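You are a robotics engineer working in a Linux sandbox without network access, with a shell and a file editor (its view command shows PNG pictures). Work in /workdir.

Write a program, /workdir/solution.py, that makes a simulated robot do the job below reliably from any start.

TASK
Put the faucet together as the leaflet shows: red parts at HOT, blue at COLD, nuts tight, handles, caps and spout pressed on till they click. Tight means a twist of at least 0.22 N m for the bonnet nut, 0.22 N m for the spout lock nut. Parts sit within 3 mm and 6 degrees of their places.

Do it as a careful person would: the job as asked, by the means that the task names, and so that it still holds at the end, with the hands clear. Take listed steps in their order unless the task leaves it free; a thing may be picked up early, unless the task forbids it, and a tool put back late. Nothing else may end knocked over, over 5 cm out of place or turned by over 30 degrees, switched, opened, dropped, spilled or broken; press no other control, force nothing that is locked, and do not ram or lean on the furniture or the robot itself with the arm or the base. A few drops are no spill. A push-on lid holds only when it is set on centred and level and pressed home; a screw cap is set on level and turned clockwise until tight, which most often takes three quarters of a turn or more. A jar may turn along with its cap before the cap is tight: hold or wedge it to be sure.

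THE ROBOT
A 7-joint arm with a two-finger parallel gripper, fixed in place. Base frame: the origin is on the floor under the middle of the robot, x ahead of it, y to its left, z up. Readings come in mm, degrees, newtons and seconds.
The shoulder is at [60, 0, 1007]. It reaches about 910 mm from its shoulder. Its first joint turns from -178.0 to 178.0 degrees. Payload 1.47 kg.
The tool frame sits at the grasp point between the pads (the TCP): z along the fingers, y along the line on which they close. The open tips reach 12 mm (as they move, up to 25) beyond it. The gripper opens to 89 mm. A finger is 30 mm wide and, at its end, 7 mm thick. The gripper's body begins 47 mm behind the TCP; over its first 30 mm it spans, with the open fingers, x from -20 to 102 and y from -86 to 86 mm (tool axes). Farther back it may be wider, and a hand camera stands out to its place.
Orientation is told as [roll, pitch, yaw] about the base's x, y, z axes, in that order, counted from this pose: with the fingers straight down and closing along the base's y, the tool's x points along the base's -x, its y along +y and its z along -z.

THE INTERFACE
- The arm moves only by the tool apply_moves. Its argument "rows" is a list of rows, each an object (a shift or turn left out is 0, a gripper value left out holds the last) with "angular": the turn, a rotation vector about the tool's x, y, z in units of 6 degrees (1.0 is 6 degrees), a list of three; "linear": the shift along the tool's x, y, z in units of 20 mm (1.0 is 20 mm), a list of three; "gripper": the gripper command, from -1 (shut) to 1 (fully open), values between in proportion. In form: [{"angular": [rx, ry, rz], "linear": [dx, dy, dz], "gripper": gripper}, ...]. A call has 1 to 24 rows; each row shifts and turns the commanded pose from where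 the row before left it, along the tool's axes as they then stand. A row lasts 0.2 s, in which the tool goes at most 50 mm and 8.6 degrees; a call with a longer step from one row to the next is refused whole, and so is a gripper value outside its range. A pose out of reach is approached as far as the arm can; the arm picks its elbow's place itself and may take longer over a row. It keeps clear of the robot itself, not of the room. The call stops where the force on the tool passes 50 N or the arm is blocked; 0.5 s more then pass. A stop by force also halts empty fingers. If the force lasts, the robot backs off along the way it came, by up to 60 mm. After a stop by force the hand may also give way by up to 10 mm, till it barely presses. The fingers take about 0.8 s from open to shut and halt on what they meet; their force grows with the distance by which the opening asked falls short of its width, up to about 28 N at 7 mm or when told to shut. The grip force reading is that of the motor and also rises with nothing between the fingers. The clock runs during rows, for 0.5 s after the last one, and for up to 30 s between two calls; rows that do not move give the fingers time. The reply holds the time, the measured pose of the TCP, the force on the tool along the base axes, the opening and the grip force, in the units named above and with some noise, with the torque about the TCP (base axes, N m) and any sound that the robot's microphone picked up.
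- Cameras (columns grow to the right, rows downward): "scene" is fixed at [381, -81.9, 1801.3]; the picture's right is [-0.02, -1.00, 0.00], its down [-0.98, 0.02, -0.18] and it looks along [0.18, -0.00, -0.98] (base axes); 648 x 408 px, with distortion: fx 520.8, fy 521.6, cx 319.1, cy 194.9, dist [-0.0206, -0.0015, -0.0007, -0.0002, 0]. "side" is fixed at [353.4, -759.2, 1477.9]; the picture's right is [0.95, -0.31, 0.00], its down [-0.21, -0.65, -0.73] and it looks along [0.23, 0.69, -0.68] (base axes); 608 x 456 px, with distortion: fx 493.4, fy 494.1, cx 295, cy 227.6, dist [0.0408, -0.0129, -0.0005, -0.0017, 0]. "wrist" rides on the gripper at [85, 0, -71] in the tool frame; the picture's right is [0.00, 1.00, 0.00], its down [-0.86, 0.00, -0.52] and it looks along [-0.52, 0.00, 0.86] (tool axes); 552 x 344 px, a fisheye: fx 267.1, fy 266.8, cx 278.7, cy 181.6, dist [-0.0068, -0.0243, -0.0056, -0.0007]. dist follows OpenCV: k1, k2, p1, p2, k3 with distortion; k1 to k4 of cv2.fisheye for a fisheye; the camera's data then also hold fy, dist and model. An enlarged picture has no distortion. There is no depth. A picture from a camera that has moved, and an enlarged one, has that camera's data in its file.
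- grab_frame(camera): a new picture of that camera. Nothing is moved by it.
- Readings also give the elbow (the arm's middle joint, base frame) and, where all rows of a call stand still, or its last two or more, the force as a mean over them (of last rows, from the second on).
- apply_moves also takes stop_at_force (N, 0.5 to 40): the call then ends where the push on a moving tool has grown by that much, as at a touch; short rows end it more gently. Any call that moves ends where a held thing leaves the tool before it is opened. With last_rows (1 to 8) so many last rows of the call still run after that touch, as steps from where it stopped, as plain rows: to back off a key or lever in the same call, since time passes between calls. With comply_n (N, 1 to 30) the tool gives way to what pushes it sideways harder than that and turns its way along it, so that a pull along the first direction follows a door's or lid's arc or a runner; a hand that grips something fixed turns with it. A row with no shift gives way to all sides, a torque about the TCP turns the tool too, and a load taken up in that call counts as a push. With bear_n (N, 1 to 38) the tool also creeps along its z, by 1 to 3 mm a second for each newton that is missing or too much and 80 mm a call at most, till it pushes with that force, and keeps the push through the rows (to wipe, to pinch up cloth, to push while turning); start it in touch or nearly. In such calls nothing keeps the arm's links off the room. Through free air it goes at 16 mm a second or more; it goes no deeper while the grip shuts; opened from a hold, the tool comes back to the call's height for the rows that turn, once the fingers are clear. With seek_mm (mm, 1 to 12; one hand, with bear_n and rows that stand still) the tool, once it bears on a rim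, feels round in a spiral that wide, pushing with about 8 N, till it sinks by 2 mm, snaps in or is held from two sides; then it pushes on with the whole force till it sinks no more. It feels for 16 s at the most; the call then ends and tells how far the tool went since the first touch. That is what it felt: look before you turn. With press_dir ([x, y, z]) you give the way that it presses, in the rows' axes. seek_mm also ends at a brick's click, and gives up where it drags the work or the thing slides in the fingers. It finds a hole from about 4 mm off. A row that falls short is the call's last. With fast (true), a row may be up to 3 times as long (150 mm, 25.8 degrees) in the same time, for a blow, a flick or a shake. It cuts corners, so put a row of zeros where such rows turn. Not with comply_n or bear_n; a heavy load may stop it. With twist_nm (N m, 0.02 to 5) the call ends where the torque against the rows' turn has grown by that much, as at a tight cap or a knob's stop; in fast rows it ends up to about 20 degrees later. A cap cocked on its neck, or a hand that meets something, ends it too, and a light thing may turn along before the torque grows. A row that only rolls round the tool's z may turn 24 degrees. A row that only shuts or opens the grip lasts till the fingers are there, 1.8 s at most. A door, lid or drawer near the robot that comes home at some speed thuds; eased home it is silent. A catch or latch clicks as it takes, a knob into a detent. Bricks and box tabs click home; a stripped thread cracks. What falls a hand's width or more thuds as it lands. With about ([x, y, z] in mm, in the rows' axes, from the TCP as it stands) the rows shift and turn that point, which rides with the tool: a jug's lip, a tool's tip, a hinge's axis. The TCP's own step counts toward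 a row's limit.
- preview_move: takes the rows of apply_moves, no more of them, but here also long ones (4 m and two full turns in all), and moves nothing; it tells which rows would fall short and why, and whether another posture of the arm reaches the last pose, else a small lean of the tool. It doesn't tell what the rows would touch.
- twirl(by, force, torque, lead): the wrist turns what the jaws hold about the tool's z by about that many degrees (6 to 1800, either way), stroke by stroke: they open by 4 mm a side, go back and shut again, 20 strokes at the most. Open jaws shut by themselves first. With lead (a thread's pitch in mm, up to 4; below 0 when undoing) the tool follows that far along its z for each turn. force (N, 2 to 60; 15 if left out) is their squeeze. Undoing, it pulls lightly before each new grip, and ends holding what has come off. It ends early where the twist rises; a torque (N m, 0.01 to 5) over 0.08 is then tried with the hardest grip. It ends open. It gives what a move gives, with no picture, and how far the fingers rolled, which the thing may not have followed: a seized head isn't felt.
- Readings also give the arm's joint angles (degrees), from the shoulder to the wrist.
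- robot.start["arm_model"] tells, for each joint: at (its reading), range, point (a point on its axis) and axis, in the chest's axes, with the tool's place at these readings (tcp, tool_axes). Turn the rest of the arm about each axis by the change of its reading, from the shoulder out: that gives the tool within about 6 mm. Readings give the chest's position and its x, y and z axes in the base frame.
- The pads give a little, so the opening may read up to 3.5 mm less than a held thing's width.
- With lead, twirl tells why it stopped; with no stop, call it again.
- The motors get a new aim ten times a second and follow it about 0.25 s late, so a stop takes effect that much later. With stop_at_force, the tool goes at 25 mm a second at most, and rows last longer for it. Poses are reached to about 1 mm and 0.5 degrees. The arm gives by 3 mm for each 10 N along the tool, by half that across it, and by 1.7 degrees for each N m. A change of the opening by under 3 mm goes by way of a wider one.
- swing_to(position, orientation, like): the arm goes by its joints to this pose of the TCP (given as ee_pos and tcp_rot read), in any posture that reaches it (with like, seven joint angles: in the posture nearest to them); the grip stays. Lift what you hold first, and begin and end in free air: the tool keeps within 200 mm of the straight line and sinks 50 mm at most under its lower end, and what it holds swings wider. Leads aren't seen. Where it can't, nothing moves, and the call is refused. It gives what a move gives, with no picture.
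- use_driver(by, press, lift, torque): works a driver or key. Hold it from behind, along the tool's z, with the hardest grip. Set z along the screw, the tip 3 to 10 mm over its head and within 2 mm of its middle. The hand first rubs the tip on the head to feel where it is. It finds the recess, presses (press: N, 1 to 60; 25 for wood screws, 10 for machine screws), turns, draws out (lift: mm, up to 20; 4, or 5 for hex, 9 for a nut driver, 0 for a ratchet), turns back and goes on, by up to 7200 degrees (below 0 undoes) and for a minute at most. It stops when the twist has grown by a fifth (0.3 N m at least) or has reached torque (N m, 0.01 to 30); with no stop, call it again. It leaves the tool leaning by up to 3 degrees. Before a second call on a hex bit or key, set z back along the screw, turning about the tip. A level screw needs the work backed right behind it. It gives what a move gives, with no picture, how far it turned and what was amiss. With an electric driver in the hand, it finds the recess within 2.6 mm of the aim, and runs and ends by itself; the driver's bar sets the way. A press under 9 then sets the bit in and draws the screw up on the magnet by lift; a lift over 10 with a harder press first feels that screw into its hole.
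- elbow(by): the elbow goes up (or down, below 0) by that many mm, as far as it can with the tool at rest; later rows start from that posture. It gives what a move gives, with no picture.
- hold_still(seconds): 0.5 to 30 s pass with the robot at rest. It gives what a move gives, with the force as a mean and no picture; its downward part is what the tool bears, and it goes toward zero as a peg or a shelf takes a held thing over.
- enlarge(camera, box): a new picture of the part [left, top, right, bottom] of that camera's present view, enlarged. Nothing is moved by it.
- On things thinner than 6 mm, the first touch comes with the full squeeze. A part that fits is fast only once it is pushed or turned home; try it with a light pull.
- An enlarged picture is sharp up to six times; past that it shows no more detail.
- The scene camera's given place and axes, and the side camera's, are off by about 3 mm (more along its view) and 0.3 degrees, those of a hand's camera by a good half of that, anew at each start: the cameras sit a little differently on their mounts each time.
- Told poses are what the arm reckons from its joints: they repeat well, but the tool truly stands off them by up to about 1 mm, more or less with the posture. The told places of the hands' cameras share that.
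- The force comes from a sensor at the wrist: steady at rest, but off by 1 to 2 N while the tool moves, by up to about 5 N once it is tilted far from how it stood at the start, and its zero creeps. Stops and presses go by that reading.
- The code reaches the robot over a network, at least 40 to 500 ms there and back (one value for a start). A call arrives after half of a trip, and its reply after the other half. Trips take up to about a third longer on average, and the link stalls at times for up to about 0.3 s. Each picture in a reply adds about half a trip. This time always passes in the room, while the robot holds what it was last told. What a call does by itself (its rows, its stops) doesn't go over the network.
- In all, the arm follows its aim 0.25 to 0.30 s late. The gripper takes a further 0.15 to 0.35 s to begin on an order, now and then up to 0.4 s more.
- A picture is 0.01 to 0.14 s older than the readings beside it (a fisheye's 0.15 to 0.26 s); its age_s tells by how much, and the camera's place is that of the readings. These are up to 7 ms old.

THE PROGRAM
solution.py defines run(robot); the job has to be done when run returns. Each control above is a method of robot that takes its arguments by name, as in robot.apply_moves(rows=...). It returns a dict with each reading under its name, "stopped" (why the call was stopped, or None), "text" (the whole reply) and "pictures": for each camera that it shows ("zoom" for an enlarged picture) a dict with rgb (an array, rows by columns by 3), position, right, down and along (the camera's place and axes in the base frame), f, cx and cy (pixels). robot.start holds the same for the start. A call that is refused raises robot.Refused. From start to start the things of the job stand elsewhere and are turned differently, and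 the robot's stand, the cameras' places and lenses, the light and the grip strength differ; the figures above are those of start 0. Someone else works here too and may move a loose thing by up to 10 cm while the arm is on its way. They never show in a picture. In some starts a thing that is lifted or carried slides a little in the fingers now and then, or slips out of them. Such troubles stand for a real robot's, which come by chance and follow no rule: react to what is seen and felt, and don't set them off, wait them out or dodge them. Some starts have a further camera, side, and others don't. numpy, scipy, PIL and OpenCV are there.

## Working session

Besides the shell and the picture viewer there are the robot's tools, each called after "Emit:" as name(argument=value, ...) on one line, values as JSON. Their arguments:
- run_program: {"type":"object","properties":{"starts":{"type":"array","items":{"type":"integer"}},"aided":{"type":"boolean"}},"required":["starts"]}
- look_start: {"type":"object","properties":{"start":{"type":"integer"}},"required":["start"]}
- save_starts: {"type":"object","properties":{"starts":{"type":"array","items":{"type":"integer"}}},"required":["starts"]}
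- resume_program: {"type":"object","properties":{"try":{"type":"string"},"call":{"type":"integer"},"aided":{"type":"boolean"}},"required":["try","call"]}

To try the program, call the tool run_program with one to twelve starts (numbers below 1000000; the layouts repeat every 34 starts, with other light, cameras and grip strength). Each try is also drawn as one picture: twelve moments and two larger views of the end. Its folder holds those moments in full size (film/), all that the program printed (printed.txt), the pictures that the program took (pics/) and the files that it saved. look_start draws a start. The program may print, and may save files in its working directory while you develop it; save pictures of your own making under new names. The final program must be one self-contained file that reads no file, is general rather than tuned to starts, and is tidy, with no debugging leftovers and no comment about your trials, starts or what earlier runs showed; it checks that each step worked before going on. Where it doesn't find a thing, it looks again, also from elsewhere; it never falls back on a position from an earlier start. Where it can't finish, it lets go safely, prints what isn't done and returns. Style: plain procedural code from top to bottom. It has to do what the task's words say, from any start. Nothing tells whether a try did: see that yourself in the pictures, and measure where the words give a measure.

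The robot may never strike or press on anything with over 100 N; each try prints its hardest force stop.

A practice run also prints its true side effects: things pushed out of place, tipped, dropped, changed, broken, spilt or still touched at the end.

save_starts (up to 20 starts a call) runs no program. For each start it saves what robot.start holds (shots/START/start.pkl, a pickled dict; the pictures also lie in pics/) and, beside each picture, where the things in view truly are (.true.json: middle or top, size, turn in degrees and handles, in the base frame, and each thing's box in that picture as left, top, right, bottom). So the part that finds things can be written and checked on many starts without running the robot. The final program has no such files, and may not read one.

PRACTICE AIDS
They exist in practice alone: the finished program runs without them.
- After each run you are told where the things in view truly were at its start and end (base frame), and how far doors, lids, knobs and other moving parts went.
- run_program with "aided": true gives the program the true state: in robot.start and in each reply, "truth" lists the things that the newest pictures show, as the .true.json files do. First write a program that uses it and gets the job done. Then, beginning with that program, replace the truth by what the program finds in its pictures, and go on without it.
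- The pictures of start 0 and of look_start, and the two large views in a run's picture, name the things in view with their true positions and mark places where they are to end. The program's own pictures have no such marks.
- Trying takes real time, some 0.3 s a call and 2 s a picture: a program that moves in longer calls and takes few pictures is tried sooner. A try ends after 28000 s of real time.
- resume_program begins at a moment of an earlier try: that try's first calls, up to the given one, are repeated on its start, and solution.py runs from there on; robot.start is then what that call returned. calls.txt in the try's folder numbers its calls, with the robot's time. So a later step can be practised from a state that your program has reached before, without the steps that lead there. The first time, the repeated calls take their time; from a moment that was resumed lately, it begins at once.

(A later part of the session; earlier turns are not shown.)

```bash
cd /workdir; cat src/b_space.py; cat src/db_steps.py
```

```text
# ---------------------------------------------------------------- room to move

def block(x0, x1, y0, y1, top, bottom=TABLE):
    return [(x0 + x1) / 2, (y0 + y1) / 2, (x1 - x0) / 2, (y1 - y0) / 2, 0, bottom, top, 0]


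def column(place, radius, top, bottom=TABLE):
    return [place[0], place[1], 0, 0, radius, bottom, top, 0]


def solids_of(part):
    """A part as balls, or as columns and balls if it is upright."""
    drums, balls = ([], balls_of(part)) if part.axes[2, 2] < 0.98 else (KINDS[part.kind].drums, limbs_of(part))
    return [column(part.foot, radius, part.foot[2] + top, part.foot[2] + bottom) for radius, bottom, top in drums] + \
        [[x, y, 0, 0, 0, z, z, radius] for x, y, z, radius in balls]


def solids(without=(), over=0.0):
    """All that stands on the table and is higher than `over`."""
    found = [block(-45, 56, -160, 160, 750.5), block(-38, 54, -142, 142, 786), block(-42, 54, -142, 142, DECK, 784),
             column(HOT, 14, 822), column(COLD, 14, 822), column(MIDDLE, 14, 822), column(MIDDLE, 8.5, 858)]
    found += S.stands
    for part in S.loose + S.fitted:
        if not any(part is other for other in without):
            found += solids_of(part)
    found = np.array(found, np.float32)
    return found[found[:, 6] + found[:, 7] > over]


def sideways(x, y, things):
    """How far each place is from each solid's core, seen from above."""
    dx = np.abs(x[:, None] - things[:, 0]) - things[:, 2]
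    dy = np.abs(y[:, None] - things[:, 1]) - things[:, 3]
    return np.hypot(np.maximum(dx, 0), np.maximum(dy, 0)) + np.minimum(np.maximum(dx, dy), 0) - things[:, 4]


def distances(points, things):
    """How far each point is from the nearest of the solids and the leaflet."""
    x, y, z = np.asarray(points, np.float32).T
    nearest = np.maximum(np.maximum((87 - x) * 0.866 + (z - TABLE) * 0.5, np.abs(y) - 217), z - 1010)
    things = things[things[:, 6] > z.min() - 60]
    if len(things):
        side, above = sideways(x, y, things), np.maximum(z[:, None] - things[:, 6], things[:, 5] - z[:, None])
        apart = np.where((side > 0) & (above > 0), np.hypot(side, above), np.maximum(side, above)) - things[:, 7]
        nearest = np.minimum(nearest, apart.min(axis=1))
    return nearest


def tip_reach(opening):
    """How far the finger tips stand beyond the TCP."""
    return np.sqrt(55 ** 2 - (opening / 2 - 8) ** 2) - 29.5


def lattice(low, high, counts, radius):
    points = np.array(list(product(*[np.linspace(*span) for span in zip(low, high, counts)])))
    return np.c_[points, np.full(len(points), radius)]


def hand_balls(opening, trim=0.0):
    """The hand as balls [x, y, z, radius] in the tool's frame; they are generous unless trimmed."""
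    tip, inner = tip_reach(opening), opening / 2
    elbow = np.interp(opening, [0, 31, 58, 89], [51, 66, 76, 86]) - 6
    elbow_z = np.interp(opening, [0, 31, 58, 89], [-39, -46, -56, -68])
    finger = np.vstack([
        lattice([-16, inner, tip - 7], [16, inner + 7, tip], [7, 2, 2], 0),
        lattice([-16, inner, tip - 38], [16, inner + 13, tip - 7], [5, 2, 5], 0),
        np.linspace([0, inner + 10, tip - 46, 11], [0, elbow, elbow_z, 10], 6),
        np.linspace([0, elbow, elbow_z, 10], [0, 40, -100, 14], 5)])
    body = np.vstack([
        lattice([-14, -44, -54], [22, 44, -54], [4, 8, 1], 10),
        lattice([-14, -39, -105], [18, 39, -70], [2, 5, 3], 16),
        lattice([-49, -10, -114], [-40, 10, -88], [2, 3, 3], 11),
        np.linspace([0, 0, -130, 44], [0, 0, -280, 56], 6),
        np.linspace([35, 0, -125, 15], [85, 0, -92, 15], 5),
        [[92, 0, -80, 23]]])
    balls = np.vstack([finger, finger * [1, -1, 1, 1], body])
    return np.c_[balls[:, :3], np.maximum(balls[:, 3] - trim, 0)]


def room(pose, balls, things):
    """The least gap between the hand at a pose and the things about it."""
    points = pose[:3] + balls[:, :3] @ hand_axes(*pose[3:]).T
    return (distances(points, things) - balls[:, 3]).min()


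def reachable(pose, leeway=0):
    """Whether the arm gets to a pose without stretching fully or winding up its wrist."""
    along = hand_axes(*pose[3:])[:, 2]
    wrist = pose[:3] - 247 * along - S.shoulder
    ahead = wrist @ along
    span = np.hypot(ahead, np.linalg.norm(wrist - ahead * along) - 76)
    return span < 636 + leeway and np.hypot(*wrist[:2]) > 170 and abs(pose[3] - outward(pose)) < 160


def clear_height(pose, balls, things, gap):
    """How high the TCP must be for the hand to pass over all that is under it."""
    x, y, z = np.float32(balls[:, :3] @ hand_axes(*pose[3:]).T + [pose[0], pose[1], 0]).T
    radius = np.float32(balls[:, 3] + gap)
    over = (radius[:, None] + things[:, 7]) ** 2 - np.maximum(sideways(x, y, things), 0) ** 2
    heights = np.where(over > 0, things[:, 6] + np.sqrt(np.abs(over)), TABLE + radius[:, None]).max(axis=1)
    over = radius ** 2 - np.maximum(np.abs(y) - 217, 0) ** 2
    leaflet = np.minimum(TABLE + (x - 87) * 1.732 + np.sqrt(np.abs(over)), 1010) + np.sqrt(np.abs(over))
    return (np.maximum(heights, leaflet * (over > 0)) - z).max()


def cheapest_track(start, goal, least_height):
    """The poses on the way between two that stays lowest, and away from the table's edges."""
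    low, high = np.minimum(start, goal)[:2] - [130, 90], np.maximum(start, goal)[:2] + [50, 90]
    cells = np.vstack([start[:2], goal[:2], list(product(np.arange(low[0], high[0], 14), np.arange(low[1], high[1], 14)))])
    come, left = (np.linalg.norm(cells - pose[:2], axis=1)[:, None] for pose in (start, goal))
    poses = start + (goal - start) * come / (come + left + 1e-9)
    poses[:, :2] = cells
    poses[:, 2] = [least_height(pose) for pose in poses]
    near_edge, behind_deck = (cells[:, 0] < -205) | (np.abs(cells[:, 1]) > 285), cells[:, 0] > 40
    costs = 1 + ((poses[:, 2] - poses[:, 2].min()) / 14) ** 1.5 + 3 * near_edge + 30 * behind_deck
    costs += [1e4 * (not reachable(pose)) + 100 * (not reachable(shifted(pose, [6, 0, 30]))) for pose in poses]
    a, b = cKDTree(cells).query_pairs(21, output_type="ndarray").T
    lengths = np.linalg.norm(cells[a] - cells[b], axis=1) + 0.1
    links = csr_matrix((lengths * (costs[a] + costs[b]), (a, b)), (len(cells),) * 2)
    towards, track = dijkstra(links, directed=False, indices=1, return_predecessors=True)[1], [0]
    while track[-1] != 1:
        track.append(towards[track[-1]])
    return [start, *uniform_filter1d(poses[track], 3, axis=0)[1:-1], goal]


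def drawn_in(pose):
    return shifted(pose, about("z", outward(pose)) @ [-70, 0, 0])


def out_from_under(start, balls):
    """The nearest pose on the level of a given one that the hand gets to untouched and has free air over it."""
    things = solids()
    least = min(room(start, balls, things) - 2, 0)
    for reach, turn in [(0, 0), *product((15, 30, 50, 75), range(0, 360, 30))]:
        aside = shifted(start, about("z", turn) @ [reach, 0, 0])
        top = shifted(aside, max(clear_height(aside, balls, things, 10) - aside[2], 0) * UP)
        poses = np.vstack([steps_between(start, aside, 6), steps_between(aside, top, 8)])
        if all(room(pose, balls, things) > least + 4 * (reach > 0 and pose[2] > start[2]) for pose in poses):
            return aside
    return start


def plan_route(origin, goal, opening):
    """Poses that lead to a goal over all that is in the way, or None; a held part is carried low, with room to sag."""
    openings = np.linspace(S.opening, opening, int(abs(opening - S.opening) / 30) + 2)
    balls, things = np.vstack([hand_balls(width) for width in openings[bool(S.held):]]), solids()
    if S.held:
        balls = np.vstack([balls, balls_of(S.held)])
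    else:
        things = np.vstack([things, np.float32(block(-900, 900, -900, 900, TABLE + 58))])
    start = out_from_under(origin, balls)
    for gap, manner in product((10, 5), ("lowest", "drawn in") if S.held else ("straight", "drawn in", "lowest")):
        raised = things + np.float32([0, 0, 0, 0, 0, 0, (12 * bool(S.held) + S.caution) * (gap == 10), 0])

        def least_height(pose):
            return max(clear_height(pose, balls, raised, gap), 0 if S.held else pose[2])

        track = [start, drawn_in(start), drawn_in(goal), goal] if manner == "drawn in" else [start, goal]
        if manner == "lowest":
            track = cheapest_track(start, goal, least_height)
        poses = np.vstack([start] + [steps_between(a, b, 22 if S.held else 36) for a, b in zip(track, track[1:])])
        between = [least_height((a + b) / 2) for a, b in zip(poses, poses[1:])]
        poses[:, 2] = maximum_filter1d([least_height(pose) for pose in poses], 3)
        poses[:, 2] = np.max([poses[:, 2], between + [0], [0] + between], axis=0)
        poses[0, 2], poses[-1, 2] = max(poses[0, 2], start[2]), max(poses[-1, 2], goal[2])
        plumb = np.vstack([steps_between(start, poses[0], 10), steps_between(goal, poses[-1], 10)])
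        if all(reachable(pose, 5) for pose in poses[len(poses) // 8:]) and \
                all(room(pose, balls, solids()) > min(room(start, balls, solids()) - 2, 0) for pose in plumb):
            route = [origin, start, *poses, goal]
            return [b for a, b in zip(route, route[1:]) if np.abs(b - a).max() > 0.5] or [goal]
    return None


def travel(goal, opening=None):
    """Takes the hand to a pose; if it is stopped, the way that it came is its way out, and it keeps higher next."""
    start, route = S.pose, plan_route(S.pose, goal, S.opening if opening is None else opening)
    if route is None:
        raise Trouble("no free way for the hand")
    if not follow(route, 22 if S.held else 37, 2, opening):
        passed = np.argmin([np.linalg.norm(pose - S.pose) for pose in route])
        S.way_out = [start, *route[:passed]][::-1][:4]
        S.caution += 20 * ("force" in str(S.reply["stopped"]))
        raise Trouble("the arm was stopped on its way")


def home():
    """A pose high over the front of the table."""
    return make_pose(np.array([-180, 0, 1070.0]), outward(np.zeros(3)), 0)


def can_travel(goal, opening, *then):
    """Whether there is a way to a goal, and on through further poses, that the arm can follow."""
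    route = plan_route(S.pose, goal, opening)
    return route is not None and can_follow([*route, *then])


def upright():
    _, _, upper_arm, _, forearm, wrist, _ = S.reply["joint angles"]
    return abs(upper_arm) < 60 and abs(forearm) < 100 and wrist > 10


def right_posture():
    """Brings the arm back into its upright posture if its elbow has wandered or its wrist has flipped."""
    if upright():
        return
    for _ in range(2):
        as_it_is = S.pose[3] - outward(S.pose), S.pose[4]
        for x, (turn, lean) in product((-180, -100), ((0, 0), (0, 55), as_it_is, (60, 30), (-60, 30))):
            place = np.array([x, np.clip(S.pose[1], -120, 120), 1060])
            pose = make_pose(place, outward(place) + turn, lean)
            if can_travel(pose, S.opening):
                travel(pose)
                if swing(home()) or (swing(pose) and swing(home())):
                    return
        note(S.robot.elbow(by=300))
    raise Trouble("the arm could not be brought upright")
# ---------------------------------------------------------------- the leaflet

def step(name, place, mate, entry, seat, colour=None, tight=None, clicks=False):
    """A part's way onto its mate; heights are those of its foot.

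    entry: where it first meets its mate. seat: where it comes to rest. tight: where a nut
    ends when it is screwed home.
    """
    return SimpleNamespace(kind=name, colour=colour, place=place, mate=mate, entry=entry, seat=seat, tight=tight,
                           top=DECK + MATES[mate][0][0][1] if mate else entry, end=tight or seat, clicks=clicks,
                           title=" ".join(filter(None, (colour, name, PLACE_NAMES.get(place)))))


PLACE_NAMES = {HOT: "at HOT", COLD: "at COLD", MIDDLE: "on the middle post", ROD_HOLE: "in its hole"}
STEPS = [
    step("ring", HOT, "valve", 822, DECK),
    step("ring", MIDDLE, "post", 822, DECK),
    step("ring", COLD, "valve", 822, DECK),
    step("cartridge", HOT, "valve", 822, DECK, "red"),
    step("cartridge", COLD, "valve", 822, DECK, "blue"),
    step("bonnet nut", HOT, "stem", 842, 816.8, tight=812),
    step("bonnet nut", COLD, "stem", 842, 816.8, tight=812),
    step("lock nut", MIDDLE, "post", 822, 815, tight=806),
    step("bell", HOT, "stem", 835, 806),
    step("bell", COLD, "stem", 835, 806),
    step("collar", MIDDLE, "post", 840, 806),
    step("handle", HOT, "stem", 860, 846, clicks=True),
    step("handle", COLD, "stem", 860, 846, clicks=True),
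    step("cap", HOT, "hub", 872, 867, "red", clicks=True),
    step("cap", COLD, "hub", 872, 867, "blue", clicks=True),
    step("rod", ROD_HOLE, "hole", DECK, 752),
    step("spout", MIDDLE, "post", 858, 828, clicks=True),
]
```

```bash
cd /workdir; cat src/f_handle.py; sed -n 1,80p src/d_parts.py
```

```text
# ---------------------------------------------------------------- taking and setting down

def held_part():
    """The held part where it is now."""
    return moved(S.held, S.tcp, S.axes)


def picture_of(*parts, margin=12):
    return zoom(np.vstack([around(ball[:3], margin + ball[3]) for part in parts for ball in balls_of(part)]))


def search_near(part, view, outline, span):
    """The part shifted on its level to where its outline matches a picture best."""
    shifts = level_grid(*[np.arange(-span, span + 0.1, 1.0)] * 2, 0).reshape(-1, 3)
    scores = match(view, edge_field(view, part.foot, 0.8), outline, shifts) - np.linalg.norm(shifts, axis=1) / 200
    shift = shifts[scores.argmax()]
    return moved(part, shift, np.eye(3)), placed(outline, shift, np.eye(3))


def look_closely(part):
    """Measures anew where a loose part is."""
    screens, top = solids([part], over=part.ground + 5), top_of(part)
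    if in_sight(S.tcp + S.axes @ S.lens.eye, circle(top, 6, count=8)[:, :3], screens).mean() < 0.7:
        look_at(top, 200, screens=screens)
    view = picture_of(part, margin=16)
    on_peg = part.kind == "spout" and at_home(part)
    outline = np.vstack(stand_outlines(part, view.eye)) if on_peg else outline_of(part, view.eye)
    outline = outline[in_sight(view.eye, outline[:, :3], screens) & past_fingers(view.eye, outline[:, :3])]
    part.sure = False
    if len(outline) < 15:
        raise Trouble(f"the {part.kind} is hidden")
    seen, outline = search_near(part, view, outline, 5)
    seen, share = refine(seen, [(view, outline)], reaches=(1.5, 0.8), pivot=middle_of(seen))
    if share < (0.4 if part.fallen else 0.55):
        raise Trouble(f"the {part.kind} is not where it was")
    part.foot, part.axes, part.sure = seen.foot, seen.axes, True


def check_hold():
    if abs(S.opening - S.width) > 4:
        raise Trouble(f"the {S.held.kind} is not in the fingers")


def take(part, grasp):
    """Closes the fingers on a loose part."""
    travel(shifted(grasp.pose, grasp.lane), grasp.opening)
    look_closely(part)
    pose = grasp_pose(part, grasp)
    hover = shifted(pose, grasp.lane)
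    if np.linalg.norm(hover[:3] - S.tcp) > 12:
        travel(hover, grasp.opening)
    S.way_out, part.sure = [hover], False
    if not (follow([hover, shifted(pose, 4 * unit(grasp.lane))], 5, 0, stop_at_force=5)
            and follow([pose], 3, 0, stop_at_force=5)) and np.linalg.norm(pose[:3] - S.tcp) > 2:
        raise Trouble(f"something is in the way of the {part.kind}")
    if np.linalg.norm(pose[:3] - S.tcp) > 0.6:
        nudge(0.8 * (pose[:3] - S.tcp))
    pose, S.no_load = S.pose, S.force
    set_grip(0)
    S.held, S.next_lean = in_hand(part, pose), grasp.next_lean
    if grasp.askew:
        S.width = max(S.opening, 6)
    else:
        S.width, S.held.foot[1] = grasp.width, np.median(S.off_centre)
    S.loose = [other for other in S.loose if other is not part]
    check_hold()


def ease(height, force):
    """Moves the held part's foot up or down to a height in short steps that give way to a sideways push."""
    for _ in range(32):
        push, left = S.force - S.no_load, height - held_part().foot[2]
        binds = np.hypot(*push[:2]) > 2
        if abs(left) < 1.5 or (abs(push[2]) > force and not binds) or S.clicked:
            break
        nudge(np.r_[np.clip(0.22 * push[:2], -1.5, 1.5), 0 if binds and abs(push[2]) > 5 else np.clip(left, -3, 3)])
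        check_hold()


def lift(lane):
    """Lifts the part just taken as far along its lane as its neighbours ask for; puts it back if it is stuck."""
    balls, things, taken_at = np.vstack([hand_balls(S.width), balls_of(S.held)]), solids(), S.pose
    S.clicked = False
    if S.held.kind == "spout" and not S.held.fallen:
        ease(max(held_part().foot[2] + 12, PEG_TOP + 3), 22)
    poses = [shifted(S.pose, share * lane) for share in np.linspace(0.2, 1, 9)]
    pose = next((pose for pose in poses if pose[2] > clear_height(pose, balls, things, 8)), poses[-1])
    if not follow([pose], 5, 0, stop_at_force=12) or np.linalg.norm(S.force - S.no_load) > 10:
        check_hold()
        follow([taken_at], 3, 0, stop_at_force=20)
        stuck, S.held = held_part(), None
        stuck.sure = at_home(stuck)
        S.loose.append(stuck)
        raise Trouble(f"the {stuck.kind} could not be lifted")
    S.way_out = []


def let_go(rise):
    """Opens the fingers and takes them up and away; gives the part that they held."""
    part = held_part()
    away = -S.axes[:, 2] if part.fallen and part.kind not in LOOKS else UP
    slack = 8 + rise * np.hypot(S.skew[0, 1], S.skew[2, 1]) * 1.5
    set_grip(max(S.width, S.opening, 2 * KINDS[part.kind].radius * part.fallen) + slack)
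    part.ground = underside(part)
    S.loose.append(part)
    S.held, S.way_out = None, []
    follow([shifted(S.pose, rise * away)], 12)
    set_skew()
    return part


def slips_of(part, pads, rolled):
    """The ways in which a held part may have turned about the pads, each with how far; a long one may have rolled."""
    rolls, axis = range(-5, 6) if part.kind == "rod" or part.fallen else [0], S.axes[:, 0]
    if rolled and part.kind == "rod":
        rolls = np.arange(-14, 14.1, 0.8)
    if rolled and part.kind == "spout":
        rolls, axis = np.arange(-22, 22.1, 1.1), unit(np.cross(part.axes[:, 1], pads - part.foot - part.axes @ BEND_CENTRE))
    for tilt, roll in product(np.arange(-32, 32.1, min(110 / np.linalg.norm(part.foot - pads), 4)), rolls):
        yield nudged(nudged(part, 0, roll * axis, pads), 0, tilt * S.axes[:, 1], pads), abs(tilt) + abs(roll)


def runs_on(part, view, field, shifts):
    """For each shift of a rod held from above, how much the picture shows it going on beyond its tip."""
    if part.kind != "rod" or part.fallen:
        return 0
    beyond = tube(part.foot - np.outer(np.linspace(8, 40, 8), part.axes[:, 2]), 3, view.eye)
    return np.maximum(match(view, field, beyond, shifts), 0) if len(beyond) else 1


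def measure_hold(view):
    """Measures how the held part sits in the fingers, in which it may have slid or tilted."""
    part, pads = held_part(), S.tcp + (tip_reach(S.width) - (KINDS[S.held.kind].rise or 16)) * S.axes[:, 2]
    by_bend, field = part.kind == "spout" and not part.fallen, edge_field(view, pads, 0.6)

    def showing(guess):
        outline = socket_outline(guess, view.eye) if by_bend else outline_of(guess, view.eye)
        return outline[past_fingers(view.eye, outline[:, :3]) & in_picture(view, project(view, outline[:, :3]))]

    def scores(guess, shifts):
        outline = showing(guess)
        if not len(outline):
            return np.zeros(len(shifts))
        return match(view, field, outline, shifts) * min(len(outline) / 30, 1) - runs_on(guess, view, field, shifts) / 2

    def fitted(guess):
        spread = (1.5, 1.5, 0.6, 3, 2, 3) if part.fallen else (1.5, 1.5, 0.6, 0.5, 2, 0)
        seen, share = refine(guess, [(view, showing(guess))], spread, (2.2, 1), S.axes, pads)
        return seen, share, (share + scores(seen, np.zeros((1, 3)))[0]) / 2 - abs(seen.foot[2] - part.foot[2]) / 200

    seen, share, score = fitted(part)
    if share < 0.8 or part.kind not in LOOKS:
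        slides, guesses = product((-2, 0, 2), range(-10, 11 if by_bend else 21, 2)), []
        shifts = np.array([S.axes @ [x, 0, 0] - slide * UP for x, slide in slides])
        for guess, turned in slips_of(part, pads, share < 0.85 and not part.fallen):
            found = scores(guess, shifts) - (np.linalg.norm(shifts, axis=1) + turned) / 200
            guesses.append((found.max(), moved(guess, shifts[found.argmax()], np.eye(3))))
        guesses.sort(key=lambda guess: -guess[0])
        other = max((fitted(guess) for _, guess in guesses[:4]), key=lambda found: found[2])
        if other[2] > score + 0.06:
            seen, share, score = other
    if by_bend and (share < 0.6 or abs(seen.axes[:, 1] @ S.axes[:, 1]) < 0.9):
        S.next_lean = S.pose[4]
        raise Trouble("the spout has shifted in the fingers")
    if share > 0.45:
        S.held = moved(seen, -S.axes.T @ S.tcp, S.axes.T)
        S.off_centre.append(S.held.foot[1])
    if by_bend:
        set_skew(S.held.axes[:, 1])
    if part.kind in LOOKS and (share <= 0.45 or seen.axes[2, 2] < 0.978):
        raise Trouble(f"the {part.kind} has shifted in the fingers")


def measure_mate(step, view):
    """Where the thing is that the held part goes on."""
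    if step.mate:
        mate = make_part(step.mate, [*step.place, DECK])
        outline = outline_of(mate, view.eye)
        screens = np.float32(solids_of(held_part()))
        outline = outline[in_sight(view.eye, outline[:, :3], screens) & past_fingers(view.eye, outline[:, :3])]
        if len(outline) > 15:
            seen, share = refine(mate, [(view, outline)], (2, 2, 0, 0, 0, 0), (2.5, 1.5, 0.8))
            if share > 0.5 and np.linalg.norm(seen.foot - mate.foot) < 7 * share - 2:
                return seen.foot[:2]
    return np.array(step.place)


def settle(pose):
    """Comes down the last bit to a pose in small steps, which take out the miss that is left."""
    follow([np.r_[pose[:2], S.pose[2], pose[3:]], shifted(pose, 3 * UP)], 5, 0, stop_at_force=5)
    for height in (1.5, 0.7, 0):
        miss = pose[:2] - S.tcp[:2]
        if np.hypot(*miss) < 0.3:
            break
        follow([np.r_[S.tcp[:2] + 0.8 * miss, pose[2] + height, pose[3:]]], rest=0)


def lower(height, force, pace, beyond):
    """Lowers the held part's foot to beyond a height, or until it meets that force; gives how high over it it ends."""
    follow([shifted(S.pose, (height - beyond - held_part().foot[2]) * UP)], pace, 0, stop_at_force=force)
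    check_hold()
    return held_part().foot[2] - height


def feel_for_seat():
    note(S.robot.apply_moves(rows=[{}] * 4, bear_n=9, seek_mm=4, press_dir=(-S.axes[2]).tolist()))
    follow([shifted(S.pose, 3 * UP)])


def hole_is_empty(step):
    """Whether the rod's hole is seen all round, with nothing in it."""
    hole = make_part(step.mate, [*step.place, DECK])
    view = zoom(around(hole.foot, 16))
    return refine(hole, [(view, outline_of(hole, view.eye))], (1, 1, 0, 0, 0, 0), (1.5, 0.6))[1] > 0.88


def press_home(step):
    """Lowers the held part onto its seat, and presses it till it clicks if it should; True if it is home."""
    S.clicked, beyond = False, 14 if step.clicks else 7
    gap = lower(step.seat, 4, 3, beyond)
    if gap > np.clip(step.entry - step.seat - 8, 8, 30):
        return False
    if step.kind == "rod" and gap < 12:
        return not (step.mate and hole_is_empty(step))
    for effort in (lambda: lower(step.seat, 11, 1, beyond), lambda: ease(step.seat - beyond + 1, 12), feel_for_seat,
                   lambda: lower(step.seat, 16, 1, beyond)):
        if gap > 1 - beyond and not (S.clicked if step.clicks else gap < 2):
            effort()
            gap = lower(step.seat, 3, 1, beyond)
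    return S.clicked if step.clicks else -5 < gap < 2.5


def lookout(step, over):
    """A pose beside the one over a step's seat, from which the camera sees both the held part and its mate."""
    balls = np.vstack([hand_balls(S.width), balls_of(S.held)])
    back = KINDS[step.kind].radius + 6 if step.kind in LOOKS else 0
    aside = (45 if S.held.fallen else 16) if step.kind == "rod" else 0
    pose = shifted(over, about("z", over[3]) @ [-back, aside, 0])
    return pose if reachable(pose) and room(pose, balls, solids()) > 6 else over


def can_bring(step):
    """Whether the arm gets the held part onto a step's seat from the posture that it is in."""
    seat, rise = seat_of(step)
    heading = seat_heading(S.held, S.width, seat, rise, S.pose[3] - outward(S.pose))
    if heading is None:
        return False
    over = holding_pose(S.held, seat + rise * UP, heading)
    return can_travel(lookout(step, over), S.opening, over, shifted(over, -rise * UP))


def put_on(step):
    """Carries the held part to its seat and puts it on; where it does not go in, tries a little to each side."""
    seat, rise = seat_of(step)
    heading = seat_heading(S.held, S.width, seat, rise, S.pose[3] - outward(S.pose))
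    if heading is None:
        raise Trouble(f"no room to put the {step.kind} on")
    for aside in np.array([(0, 0), (0, 0), (-1, 0), (1, 0), (0, 1), (0, -1), (-2, 0), (2, 0)]):
        travel(lookout(step, holding_pose(S.held, seat + rise * UP, heading)))
        check_hold()
        S.way_out = []
        part, spec = held_part(), KINDS[step.kind]
        ends = part.foot + np.outer([0, spec.drums[-1][2]], part.axes[:, 2])
        view = zoom(np.vstack([around(end, spec.radius + (12 if step.kind in LOOKS else 36)) for end in ends]
                              + [around(np.r_[step.place, step.top], 18)]))
        measure_hold(view)
        aside = aside * [2.5, 1.3] - [1, 0] if step.kind == "spout" else aside * 1.3
        place = measure_mate(step, view) + about("z", heading)[:2, :2] @ aside
        S.way_out = [holding_pose(S.held, np.r_[place, step.seat + rise], heading)]
        follow([np.r_[S.pose[:2], S.way_out[0][2:]], *S.way_out], 12, 0)
        settle(holding_pose(S.held, np.r_[place, step.entry + 1.5], heading))
        if press_home(step):
            return
        follow(S.way_out, 5, stop_at_force=12)
    if step.kind == "spout" and not S.held.fallen:
        S.next_lean = S.pose[4]
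    raise Trouble(f"the {step.kind} did not go on")


def tighten(step, nut):
    """Screws a nut that rests on its thread down until it is tight."""
    nut = make_part(step.kind, [*nut.foot[:2], step.tight + 3])
    way = SimpleNamespace(turn=outward(nut.foot), lean=0, side=0, width=KINDS[step.kind].width, low=KINDS[step.kind].low)
    while not reachable(grasp_pose(nut, way), 5):
        way.lean += 0.5
    pose = grasp_pose(nut, way)
    travel(shifted(pose, about("z", pose[3]) @ [-8, 0, 36]), way.width + 14)
    follow([shifted(pose, 20 * UP), pose], 5, 0, stop_at_force=8)
    stopped = None
    for _ in range(6):
        if stopped is None and np.linalg.norm(pose[:3] - S.tcp) < 7:
            nudge((pose[2] - S.tcp[2]) * UP)
            stopped = note(S.robot.twirl(by=900, force=30, torque=0.33, lead=1.5))["stopped"]
    tight = "rose to the torque" in str(stopped) and S.opening > way.width + 10
    set_grip(way.width + 18)
    nudge(about("z", pose[3]) @ [-8, 0, 36], stop_at_force=12)
    if not tight:
        raise Trouble(f"the {step.kind} did not get tight")


def hold_down(step):
    """Keeps a part that popped loose pressed home with the finger tips until it stays; True if it does."""
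    over = make_pose(np.r_[step.place, step.end + KINDS[step.kind].length + 12] - tip_reach(0) * S.axes[:, 2], *S.pose[3:])
    S.way_out = [shifted(over, 30 * UP)]
    travel(S.way_out[0], 0)
    for _ in range(20):
        follow([over], 6, stop_at_force=8)
        note(S.robot.apply_moves(rows=[{}] * 12, bear_n=11, press_dir=(-S.axes[2]).tolist()))
        pressed_home = S.clicked
        if pressed_home:
            note(S.robot.hold_still(seconds=30))
< truncated lines 312-324 >
...ep.place).T) > 1] if step.kind == "spout" else screens
    field = edge_field(view, options[0].foot, 0.8)
    part = max(options, key=lambda option: fit_score(option, view, field))
    outline = outline_of(part, view.eye)
    outline = outline[past_fingers(view.eye, outline[:, :3]) & in_sight(view.eye, outline[:, :3], screens)]
    if len(outline) < 15:
        return None
    spread = (0.6, 0.6, 3, 0, 0, 5 if KINDS[step.kind].period else 0)
    if step.kind == "rod":
        (part, outline), spread = search_near(part, view, outline, 4), (3, 3, 3, 2, 2, 0)
    part, share = refine(part, [(view, outline)], spread, pivot=top_of(part))
    shaded = 0.6
    if step.kind == "spout":
        post = np.linspace(part.foot + 5 * UP, [*step.place, step.top], 9)
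        shaded -= sample(shade_masks(view)["gold"], project(view, post)).mean()
    if step.kind in LOOKS:
        shade, radius, height = LOOKS[step.kind][0]
        probes = circle(part.foot + height * UP, radius, count=16)[:, :3]
        shaded = sample(shade_masks(view)[shade.replace("own", str(step.colour))], project(view, probes)).mean()
    return part if share + 0.4 * shaded > 0.8 else None


def look_on_mate(step):
    """The step's part if it sits on its mate at any height, looked for from several sides."""
    turns = {"handle": range(-42, 43, 7), "spout": range(-64, 65, 4)}.get(step.kind, (0,))
    S.loose.append(make_part(step.kind, np.r_[step.place, step.end + 8]))
    try:
        for turn in (60, -60, 0):
            look_at(np.r_[step.place, step.end + KINDS[step.kind].drums[-1][2] * 0.8], 220, turn, 30)
            part = seen_on_mate(step, np.arange(step.end, step.entry + (3 if step.kind in LOOKS else -8), 2.0), turns)
            if part:
                return part
    finally:
        S.loose.pop()
    return None


def is_on_mate(step, part):
    return part.kind == step.kind and part.foot[2] > step.end - 6 and np.hypot(*(part.foot[:2] - step.place)) < 6


def is_home(step, part):
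    period = KINDS[step.kind].period
    return part is not None and -6 < part.foot[2] - step.end < 3 and (not period or abs(wrap(facing(part), period)) < 6)


def free_spots(part):
    """Places on the table with much room about them, the handier ones first."""
    spots = level_grid(np.arange(-205, -95, 10.0), np.arange(-270, 271, 10.0), TABLE).reshape(-1, 3)
    spec = KINDS[part.kind]
    free = sideways(*spots[:, :2].T, solids()).min(axis=1) - (spec.size if part.fallen else spec.radius)
    order = np.argsort(np.linalg.norm(spots - part.foot, axis=1) / 40 - np.minimum(free, 35) + abs(spots[:, 0] + 150) / 12)
    return spots[order[free[order] > -15]]


def set_down(away_from=None):
    """Sets the held part down on a free spot of the table: upright, or if it has fallen over in the lean chosen for it.

    A fallen rod or spout is laid, if that can be done, so that it can be taken from there for its seat.
    """
    lean = np.clip(upright_lean(S.held), -40, 62) if S.next_lean is None else S.next_lean
    balls, things = np.vstack([hand_balls(max(S.width, 2 * KINDS[S.held.kind].radius) + 8), balls_of(S.held)]), solids()
    liked, sides, passes = S.pose[3] - outward(S.pose), range(-120, 121, 30), (False,)
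    if S.held.fallen and S.held.kind not in LOOKS:
        sides, passes = (90, -90, 110, -110, 125, -125), (True, False)
    elif S.held.fallen:
        sides, liked = (90, -90, 70, -70, 110, -110, 55, -55, 125, -125), -liked if abs(lean - S.pose[4]) < 3 else liked
    spots = free_spots(held_part())
    if away_from:
        spots = spots[np.linalg.norm(spots - middle_of(away_from), axis=1) > 115]
    for choosy, place, side in product(passes, spots[:90], sorted(sides, key=lambda side: abs(side - liked))):
        part = moved(S.held, 0, hand_axes(outward(place) + side, lean))
        lowest = min(underside(part), -hand_depth(lean, S.width) * S.held.fallen)
        pose = make_pose(place - [*middle_of(part)[:2], lowest], outward(place) + side, lean)
        rest = KINDS[part.kind].rests[1 if part.axes[2, 1] > 0 else -1]
        lying = resting(part.kind, part.colour, place, *rest, facing(part))
        if lane_is_free(pose, 60 * UP, balls, things, 6) and (not choosy or any(grasps(lying, True))) \
                and can_travel(shifted(pose, 22 * UP), S.opening, pose):
            travel(shifted(pose, 22 * UP))
            check_hold()
            for force in (3, 5, 7):
                if S.tcp[2] > pose[2] + 2.5:
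                    follow([shifted(pose, -(0.5 if S.held.fallen else 4) * UP)], 3, 0, stop_at_force=force)
            part = let_go(66)
            part.ground, part.sure = TABLE, False
            return part
    raise Trouble("no free spot on the table")


def look_anew(part):
    """Finds out how a part has come to rest that was just set down."""
    seen = identify(part, [(part.kind, part.colour)])
    if seen is None:
        raise Trouble(f"the {part.kind} is not where it was set down")
    S.loose = [other for other in S.loose if other is not part] + [seen]
    return seen


def make_room(part):
    """Moves the nearest loose part that can be taken away from beside a part; False if there is none."""
    for other in sorted(S.loose, key=lambda other: np.linalg.norm(middle_of(other) - middle_of(part))):
        if other is not part and other.kind in LOOKS and np.linalg.norm(middle_of(other) - middle_of(part)) < 110:
            grasp = choose_grasp(other)
            if grasp:
                take(other, grasp)
                lift(grasp.lane)
                look_anew(set_down(away_from=part))
                return True
    return False


def fetch(step, chosen):
    """Takes a part for a step, or the chosen one; by way of a free spot if it has fallen over or cannot be held well."""
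    for _ in range(8):
        right_posture()
        options = [part for part in S.loose if (part.kind, part.colour) == (step.kind, step.colour)]
        options = [chosen] if chosen else sorted(options, key=lambda part: np.linalg.norm(part.foot[:2] - step.place))
        if not options:
            raise Trouble(f"the {step.kind} was not found")
        for aim, part in product((step, None), options):
            grasp = choose_grasp(part, aim)
            if grasp:
                take(part, grasp)
                lift(grasp.lane)
                if aim and (not part.fallen or can_bring(step)):
                    return
                S.next_lean = grasp.lean if aim else grasp.next_lean
                chosen = look_anew(set_down())
                break
        else:
            if not make_room(options[0]):
                break
    raise Trouble(f"there is no room to take the {step.kind}")


def slip_on(step):
    """Stands the spout that is held from the side loosely on its post, and gives it as it is seen there."""
    put_on(SimpleNamespace(**{**vars(step), "clicks": False}))
    let_go(70)
    S.loose.pop()
    spout = look_on_mate(step)
    if spout is None:
        raise Trouble("the spout is not seen on its post")
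    S.loose.append(spout)
    return spout


def turn_home(step, spout):
    """Takes the spout that sits loosely on its post by its bend, lifts and turns it to the front, and presses it on."""
    grasp = choose_grasp(spout, step)
    if grasp is None:
        raise Trouble("there is no room to take the spout")
    take(spout, grasp)
    S.clicked = False
    ease(step.seat + 14, 14)
    foot = held_part().foot
    if foot[2] > step.seat + 8:
        follow([holding_pose(S.held, foot, heading) for heading in np.linspace(wrap(S.pose[3]), 0, 16)], stop_at_force=15)
    if abs(wrap(S.pose[3])) > 2 or not press_home(step):
        let_go(45)
        raise Trouble("the spout did not click")


def install(step):
    """Does a step of the leaflet, going on from wherever its part is."""
    part = next((part for part in S.loose if is_on_mate(step, part)), None)
    seated = is_home(step, part) and (S.clicked or not step.clicks)
    if not (S.held or seated or (part and (step.tight or step.kind == "spout"))):
        fetch(step, part)
    if S.held and S.held.fallen and step.kind == "spout":
        part = slip_on(step)
    if S.held:
        put_on(step)
    elif step.kind == "spout" and not seated:
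        turn_home(step, part)
    if S.held:
        part = let_go(45)
    if step.tight:
        tighten(step, part)
    if step.clicks and not (S.clicked or (step.kind != "spout" and hold_down(step))):
        raise Trouble(f"the {step.kind} does not stay clicked")
    if not (is_home(step, step.kind != "spout" and seen_on_mate(step, [step.end]) or look_on_mate(step))):
        raise Trouble(f"the {step.kind} is not seen in its place")
    S.loose = [other for other in S.loose if other is not part]
    S.fitted.append(make_part(step.kind, np.r_[step.place, step.end], colour=step.colour))


def back_off():
    """Gets the hand into free air after a step went wrong, and empty unless it holds the rod or the spout."""
    note(S.robot.hold_still(seconds=1.0))
    if S.held and abs(S.opening - S.width) < 4:
        if S.way_out:
            follow(S.way_out, 5, stop_at_force=12)
        S.way_out = []
        if S.held.kind not in LOOKS and S.next_lean is None:
            return
        set_down()
    else:
        set_grip(max(S.opening, 20) + 6)
        follow(S.way_out or [np.r_[S.pose[:2], max(S.pose[2], TABLE + 100), S.pose[3:]]], 8, stop_at_force=15)
    S.held, S.way_out = None, []
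    set_skew()
    right_posture()


def take_stock(step):
    """Finds the step's part on its mate if it has stayed there, or else all the loose parts anew."""
    if S.held:
        return
    S.loose = [part for part in S.loose if not is_on_mate(step, part)]
    part = look_on_mate(step) if (step.kind, step.colour) in missing() else None
    if part:
        S.loose.append(part)
    else:
        survey()
# ---------------------------------------------------------------- the parts

BEND_CENTRE = np.array([-45, 0, 78.2])


def spout_curve(angles):
    """Points on the middle line of the spout's bend, from its foot; 0 is over the socket."""
    angles = np.radians(angles)
    return BEND_CENTRE + 45 * np.c_[np.cos(angles), 0 * angles, np.sin(angles)]


def kind(drums, lines, rims, walls=(), limbs=(), period=None, *, grip, shade, rests, holds):
    """A kind of part; heights count from its foot.

    drums: (radius, bottom, top) of the cylinders that it is made of, and limbs: its tubes, as
    rows of balls. lines: (radius, height) of its bores and bands. rims: (radius, height, arc)
    of the circles that show best when it stands, the arc being 1 for the side near the camera,
    -1 for the far side and 0 for all round. walls: the cylinders whose sides show then.
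    period: the turn after which it looks the same, if it is not round.
    grip: the width that the fingers close on, the lowest and highest that their tips may end,
    and the middle of the grip over the tips. rests: the (tilt, roll) in which it can lie if it
    has fallen over. holds: the (width, height, distance from its axis) at which it is held then.
    """
    core = np.vstack([[0, 0, 0], [0, 0, drums[-1][2]], *[limb[:, :3] for limb in limbs]])
    radius = 28.5 if period == 90 else max(drums)[0]
    return SimpleNamespace(
        drums=drums, lines=lines, rims=rims, walls=walls, limbs=limbs, period=period, shade=shade, holds=holds,
        rests=[(0, 0), *rests], width=grip[0], low=grip[1], high=grip[2], rise=grip[3], radius=radius,
        length=core[:, 2].max(), middle=(core.min(axis=0) + core.max(axis=0)) / 2,
        size=np.hypot(np.hypot(*np.ptp(core, axis=0)[::2]) / 2, radius))


ARMS = [np.c_[np.outer([14, 16.5, 19, 21.5, 24], about("z", turn)[:, 0]) + 17.5 * UP, [3.3, 3.5, 4.0, 4.9, 5.4]]
        for turn in (0, 90, 180, 270)]
BEND = [np.c_[np.vstack([np.outer([66, 72], UP), spout_curve(np.linspace(0, 172, 31))]), [10.5] * 33]]
KINDS = {
    "ring": kind([(27, 0, 8)], [(14.85, 0), (14.85, 8)], [(14.85, 8, 0), (26.7, 7.8, -1), (26.75, 0.2, 1)],
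                 grip=(54, 1, 4.6, 3), shade="dark", rests=[(90, 0)], holds=[(54, 4, 0)]),
    "cartridge": kind([(9, 0, 32), (4, 32, 62)], [(9, 6), (9, 24)],
                      [(8.7, 31.8, 0), (2.8, 62, 0), (8.75, 24, 1), (8.75, 6, 1)], [(4, 36, 60)],
                      grip=(8, 36, 48, 11), shade="own", rests=[(90, 0)], holds=[(18, 22, 0), (18, 27, 0), (8, 50, 0)]),
    "bonnet nut": kind([(17.6, 0, 22)], [(15.2, 0), (5, 22)], [(5, 21.8, 0), (17.6, 20.6, 0)],
                       grip=(35, 5, 13, 7), shade="gold", rests=[(90, 0), (180, 0)], holds=[(35, 11, 0), (35, 15, 0)]),
    "lock nut": kind([(17.6, 0, 12)], [(14.55, 0), (14.55, 12)], [(14.55, 12, 0), (17.6, 12, -1)],
                     grip=(35, 2, 7.5, 4), shade="pale", rests=[(90, 0)], holds=[(35, 7, 0)]),
    "bell": kind([(26, 0, 4), (22.25, 4, 35)], [(20, 0), (5.3, 35)], [(5.3, 35, 0), (22, 34.3, 0)],
                 grip=(44.5, 14, 24, 9), shade="pale", rests=[(97, 0), (180, 0)],
                 holds=[(44.5, 23, 0), (44.5, 28, 0), (52, 2, 0)]),
    "collar": kind([(26, 0, 4), (22.25, 4, 22)], [(20, 0), (9.3, 22)], [(9.3, 22, 0), (22, 21.4, 0)],
                   grip=(44.5, 8, 14, 6), shade="pale", rests=[(102, 0), (180, 0)], holds=[(44.5, 18, 0), (52, 2, 0)]),
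    "handle": kind([(11, 0, 26)], [(4.5, 0), (5.15, 26)], [(5.15, 26, 0), (10.5, 26, 0)], [], ARMS, 90,
                   grip=(43.2, 5, 8.5, 11), shade="pale", rests=[(55, 45), (180, 45)],
                   holds=[(44, 17.5, 16.5), (44, 17.5, -16.5)]),
    "cap": kind([(4.5, 0, 6), (8.8, 6, 14)], [], [(8.65, 12.85, -1), (8.75, 6, 1)],
                grip=(17.6, 6.8, 9.3, 3), shade="own", rests=[(46, 0), (90, 0), (180, 0)],
                holds=[(17.6, 10, 0), (17.6, 7.5, 0)]),
    "rod": kind([(3, 0, 110), (7.5, 110, 122)], [], [(7.1, 121.6, -1), (2.9, 1.2, 1), (7.35, 110.2, 1)],
                [(3, 3, 50), (3, 56, 100)], grip=(15, 103, 114, 8), shade="pale", rests=[(87.6, 0)], holds=[(15, 116, 0)]),
    "spout": kind([(14, 0, 61)], [(9, 0)], [(14, 0.2, 1), (14, 59.5, 1), (11, 64, 1)], [(14, 2, 58)], BEND, 360,
                  grip=(21, 0, 0, 0), shade="pale", rests=[(92, 90), (92, -90)], holds=[(21, 73, 0), (21, 77, 0)]),
}

# The rests, each with its height, of a part that has come down on another one.
PROPPED = [((24, 0), 0), ((0, 0), 11)]

# The (tilt, roll) in which the spout may lean against something.
LEANING = list(product((65, 85, 105, 125, 145), (-70, -45, -15, 15, 45, 70)))

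# Further holds on the long parts, which only do to move them into the open.
SPARE_HOLDS = {"rod": [(6, 45, 0), (6, 80, 0)], "spout": [(28, 44, 0), (28, 24, 0)]}

# The rims and walls of what the parts are put on; heights count from the deck.
MATES = {
    "valve": ([(10.4, 24, 0), (13.6, 23.8, -1)], []),
    "post": ([(6.55, 60, 0)], [(8.5, 36, 56)]),
    "stem": ([(2.8, 62, 0)], [(4, 46, 60)]),
    "hub": ([(5.15, 74, 0), (10.5, 74, 0)], []),
    "hole": ([(3.65, 0, 0)], []),
}
```

```bash
cd /workdir; cat dev/mock.py; cat /tmp/body147.py; cat dev/mkresume.py; ls dev; tail -5 runs/077_start28/calls.txt | cut -c1-200; ls runs/077_start28/film
```

```text
import sys,pickle,time,glob; sys.path.insert(0,'/workdir/dev')
import geo
for f in sorted(glob.glob('/workdir/src/*.py')): exec(open(f).read())
np.set_printoptions(suppress=True,linewidth=200,precision=1)
NAMES={'base ring':'ring','red cartridge':'cartridge','blue cartridge':'cartridge','tall trim bell':'bell','low spout collar':'collar','bonnet nut':'bonnet nut','cross handle':'handle','red index cap':'cap','blue index cap':'cap','spout lock nut':'lock nut','lift rod':'rod'}
class Mock:
    def __init__(s,i):
        s.start=pickle.load(open(f'/workdir/shots/{i}/start.pkl','rb')); s.p=np.array(s.start['ee_pos']); s.R=about('xyz',s.start['tcp_rot'])@FINGERS_DOWN; s.o=88.8; s.rows=0
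    def rep(s): return {'opening':s.o,'chest position':[0,0,1007],'ee_pos':s.p.copy(),'tcp_rot':Rotation.from_matrix(s.R@FINGERS_DOWN).as_euler('xyz',degrees=True),'text':'','stopped':None,'ft_force':np.zeros(3),'joint angles':[0,0,0,100,0,70,0]}
    def preview_move(s,rows): return {'text':''}
    def hold_still(s,**k): return s.rep()
    def grab_frame(s,camera): return s.start
    def swing_to(s,position,orientation,like): s.p=np.array(position); s.R=about('xyz',orientation)@FINGERS_DOWN; return s.rep()
    def apply_moves(s,rows,**k):
        for r in rows:
            s.rows+=1; l=np.array(r.get('linear',[0,0,0]))*20; a=np.array(r.get('angular',[0,0,0]))*6
            assert np.linalg.norm(l)<=50 and np.linalg.norm(a)<=8.6
            s.p=s.p+s.R@l; s.R=s.R@Rotation.from_rotvec(a,degrees=True).as_matrix()
            if 'gripper' in r: s.o=(r['gripper']+1)*44.4
        return s.rep()
def setup(i):
    m=Mock(i); begin(m); o,yaw,R=geo.deckframe(i); move_frame(o,np.degrees(yaw))
    swing(make_pose(np.array([-150, 0, 1080.0]), outward(np.zeros(3)), 10))
    L=[]
    for t in geo.alltruth(i):
        if t['name'] in NAMES:
            c=S.frame.T@(np.array(t['centre'])-S.origin)
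            L.append(make_part(NAMES[t['name']],[c[0],c[1],744 if t['name']=='lift rod' else 740],t['yaw']-bearing(S.frame[:,0]),t['name'].split()[0] if t['name'].split()[0] in('red','blue') else None))
    L.append(make_part('spout',[55,-250,748])); S.loose=L; x,y=60,250
    S.stands=[block(x - 130, x + 19, y - 22.5, y + 22.5, 763), block(x - 17, x + 18, y - 17, y + 17, 791),column((55,-250),24,748),column((55,-250),9,771)]
    return m
def run(robot):
    import glob, json
    _restore(robot); _stands([60.4,249.5],[55,-250]); _fitted(15); S.off_centre=[-1.0]
    S.homes={'rod':np.array([60.4,249.5,744.]),'spout':np.array([55,-250,748.])}
    S.loose=[make_part('spout',[55,-250,748])]
    def load(p):
        j=json.load(open(p[:-4]+'.json')); j['rgb']=cv2.imread(p)[...,::-1]; j['position']=np.array(j['position']); return view_of(j,True)
    ps=sorted(glob.glob('/workdir/runs/070_start147/pics/*zoom.png')); m=S.mount; S.mount=np.zeros(6); v=load(ps[0])
    white=np.median(sample(v.rgb,project(v,deck_top())),axis=0); S.balance=white.mean()/white
    S.backdrop=[load(p) for p in ps[3:8]]; S.mount=m
    back_off(); take_stock(STEPS[15])
    for step in STEPS[15:]:
        S.clicked=False
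        if not persist(step.title, lambda: install(step), lambda: (back_off(), take_stock(step)), 4): break
    persist("taking the hand clear", leave, back_off, 3)
    print('fitted',len(S.fitted))
    _pickle.dump(dict(fits=_L.fits, origin=S.origin, frame=S.frame), open('fits.pkl', 'wb'))
"""python3 dev/mkresume.py RUN body.py -> dev/resumed.py"""
import sys,pickle,re,numpy as np
d=pickle.load(open(f'/workdir/runs/{sys.argv[1]}/fits.pkl','rb'))
log=open(f'/workdir/runs/{sys.argv[1]}/log.txt').read()
mount=re.search(r'mount (\[.*\])',log).group(1)
s=f'''
def _restore(robot):
    begin(robot)
    S.origin, S.frame, S.mount = np.array({d['origin'].tolist()}), np.array({d['frame'].tolist()}), np.array({mount})
    note(S.reply)
def _stands(rod=(60,250), spout=(55,-250)):
    x, y = rod
    S.stands = [block(x - 130, x + 19, y - 22.5, y + 22.5, 763), block(x - 17, x + 18, y - 17, y + 17, 791), column(spout, 24, 748), column(spout, 9, PEG_TOP)]
    S.rack_holes = np.array([[x-50, y, 744], [x-105, y, 744.]])
def _fitted(n):
    S.fitted = [make_part(s.kind, np.r_[s.place, s.tight or s.seat], colour=s.colour) for s in STEPS[:n]]
def _F(): return S.frame.T @ S.reply['ft_force'], (S.frame.T @ S.reply['ft_torque']).round(2).tolist()
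'''+open(sys.argv[2]).read()
open('/workdir/dev/resumed.py','w').write(s)
__pycache__
base.py
brief.sh
build.py
cal13.npy
collect.py
data.py
drops.py
exp_core.py
firsts.py
fits.py
geo.py
held.pkl
hooks.py
jpgs.py
lib.py
m1.py
m2.py
m3.py
meas.py
mkdrop.py
mkresume.py
mock.py
mont.py
resumed.py
show.py
sumrun.py
t_any.py
t_bend.py
t_col.py
t_crowd.py
t_deck.py
t_det.py
t_det0.py
t_dims.py
t_fallen.py
t_fix.py
t_held.py
t_ident.py
t_one.py
t_plan.py
t_right.py
t_rod.py
t_rodhold.py
t_stem.py
tiplib.py
tipper.py
418 1119.2 s enlarge
419 1119.8 s preview_move
420 1122.4 s apply_moves
421 1122.9 s enlarge
422 1127.1 s apply_moves
00_0s.png
01_22s.png
02_64s.png
03_88s.png
04_128s.png
05_167s.png
06_240s.png
07_297s.png
08_569s.png
09_798s.png
10_1035s.png
11_1127s.png
```

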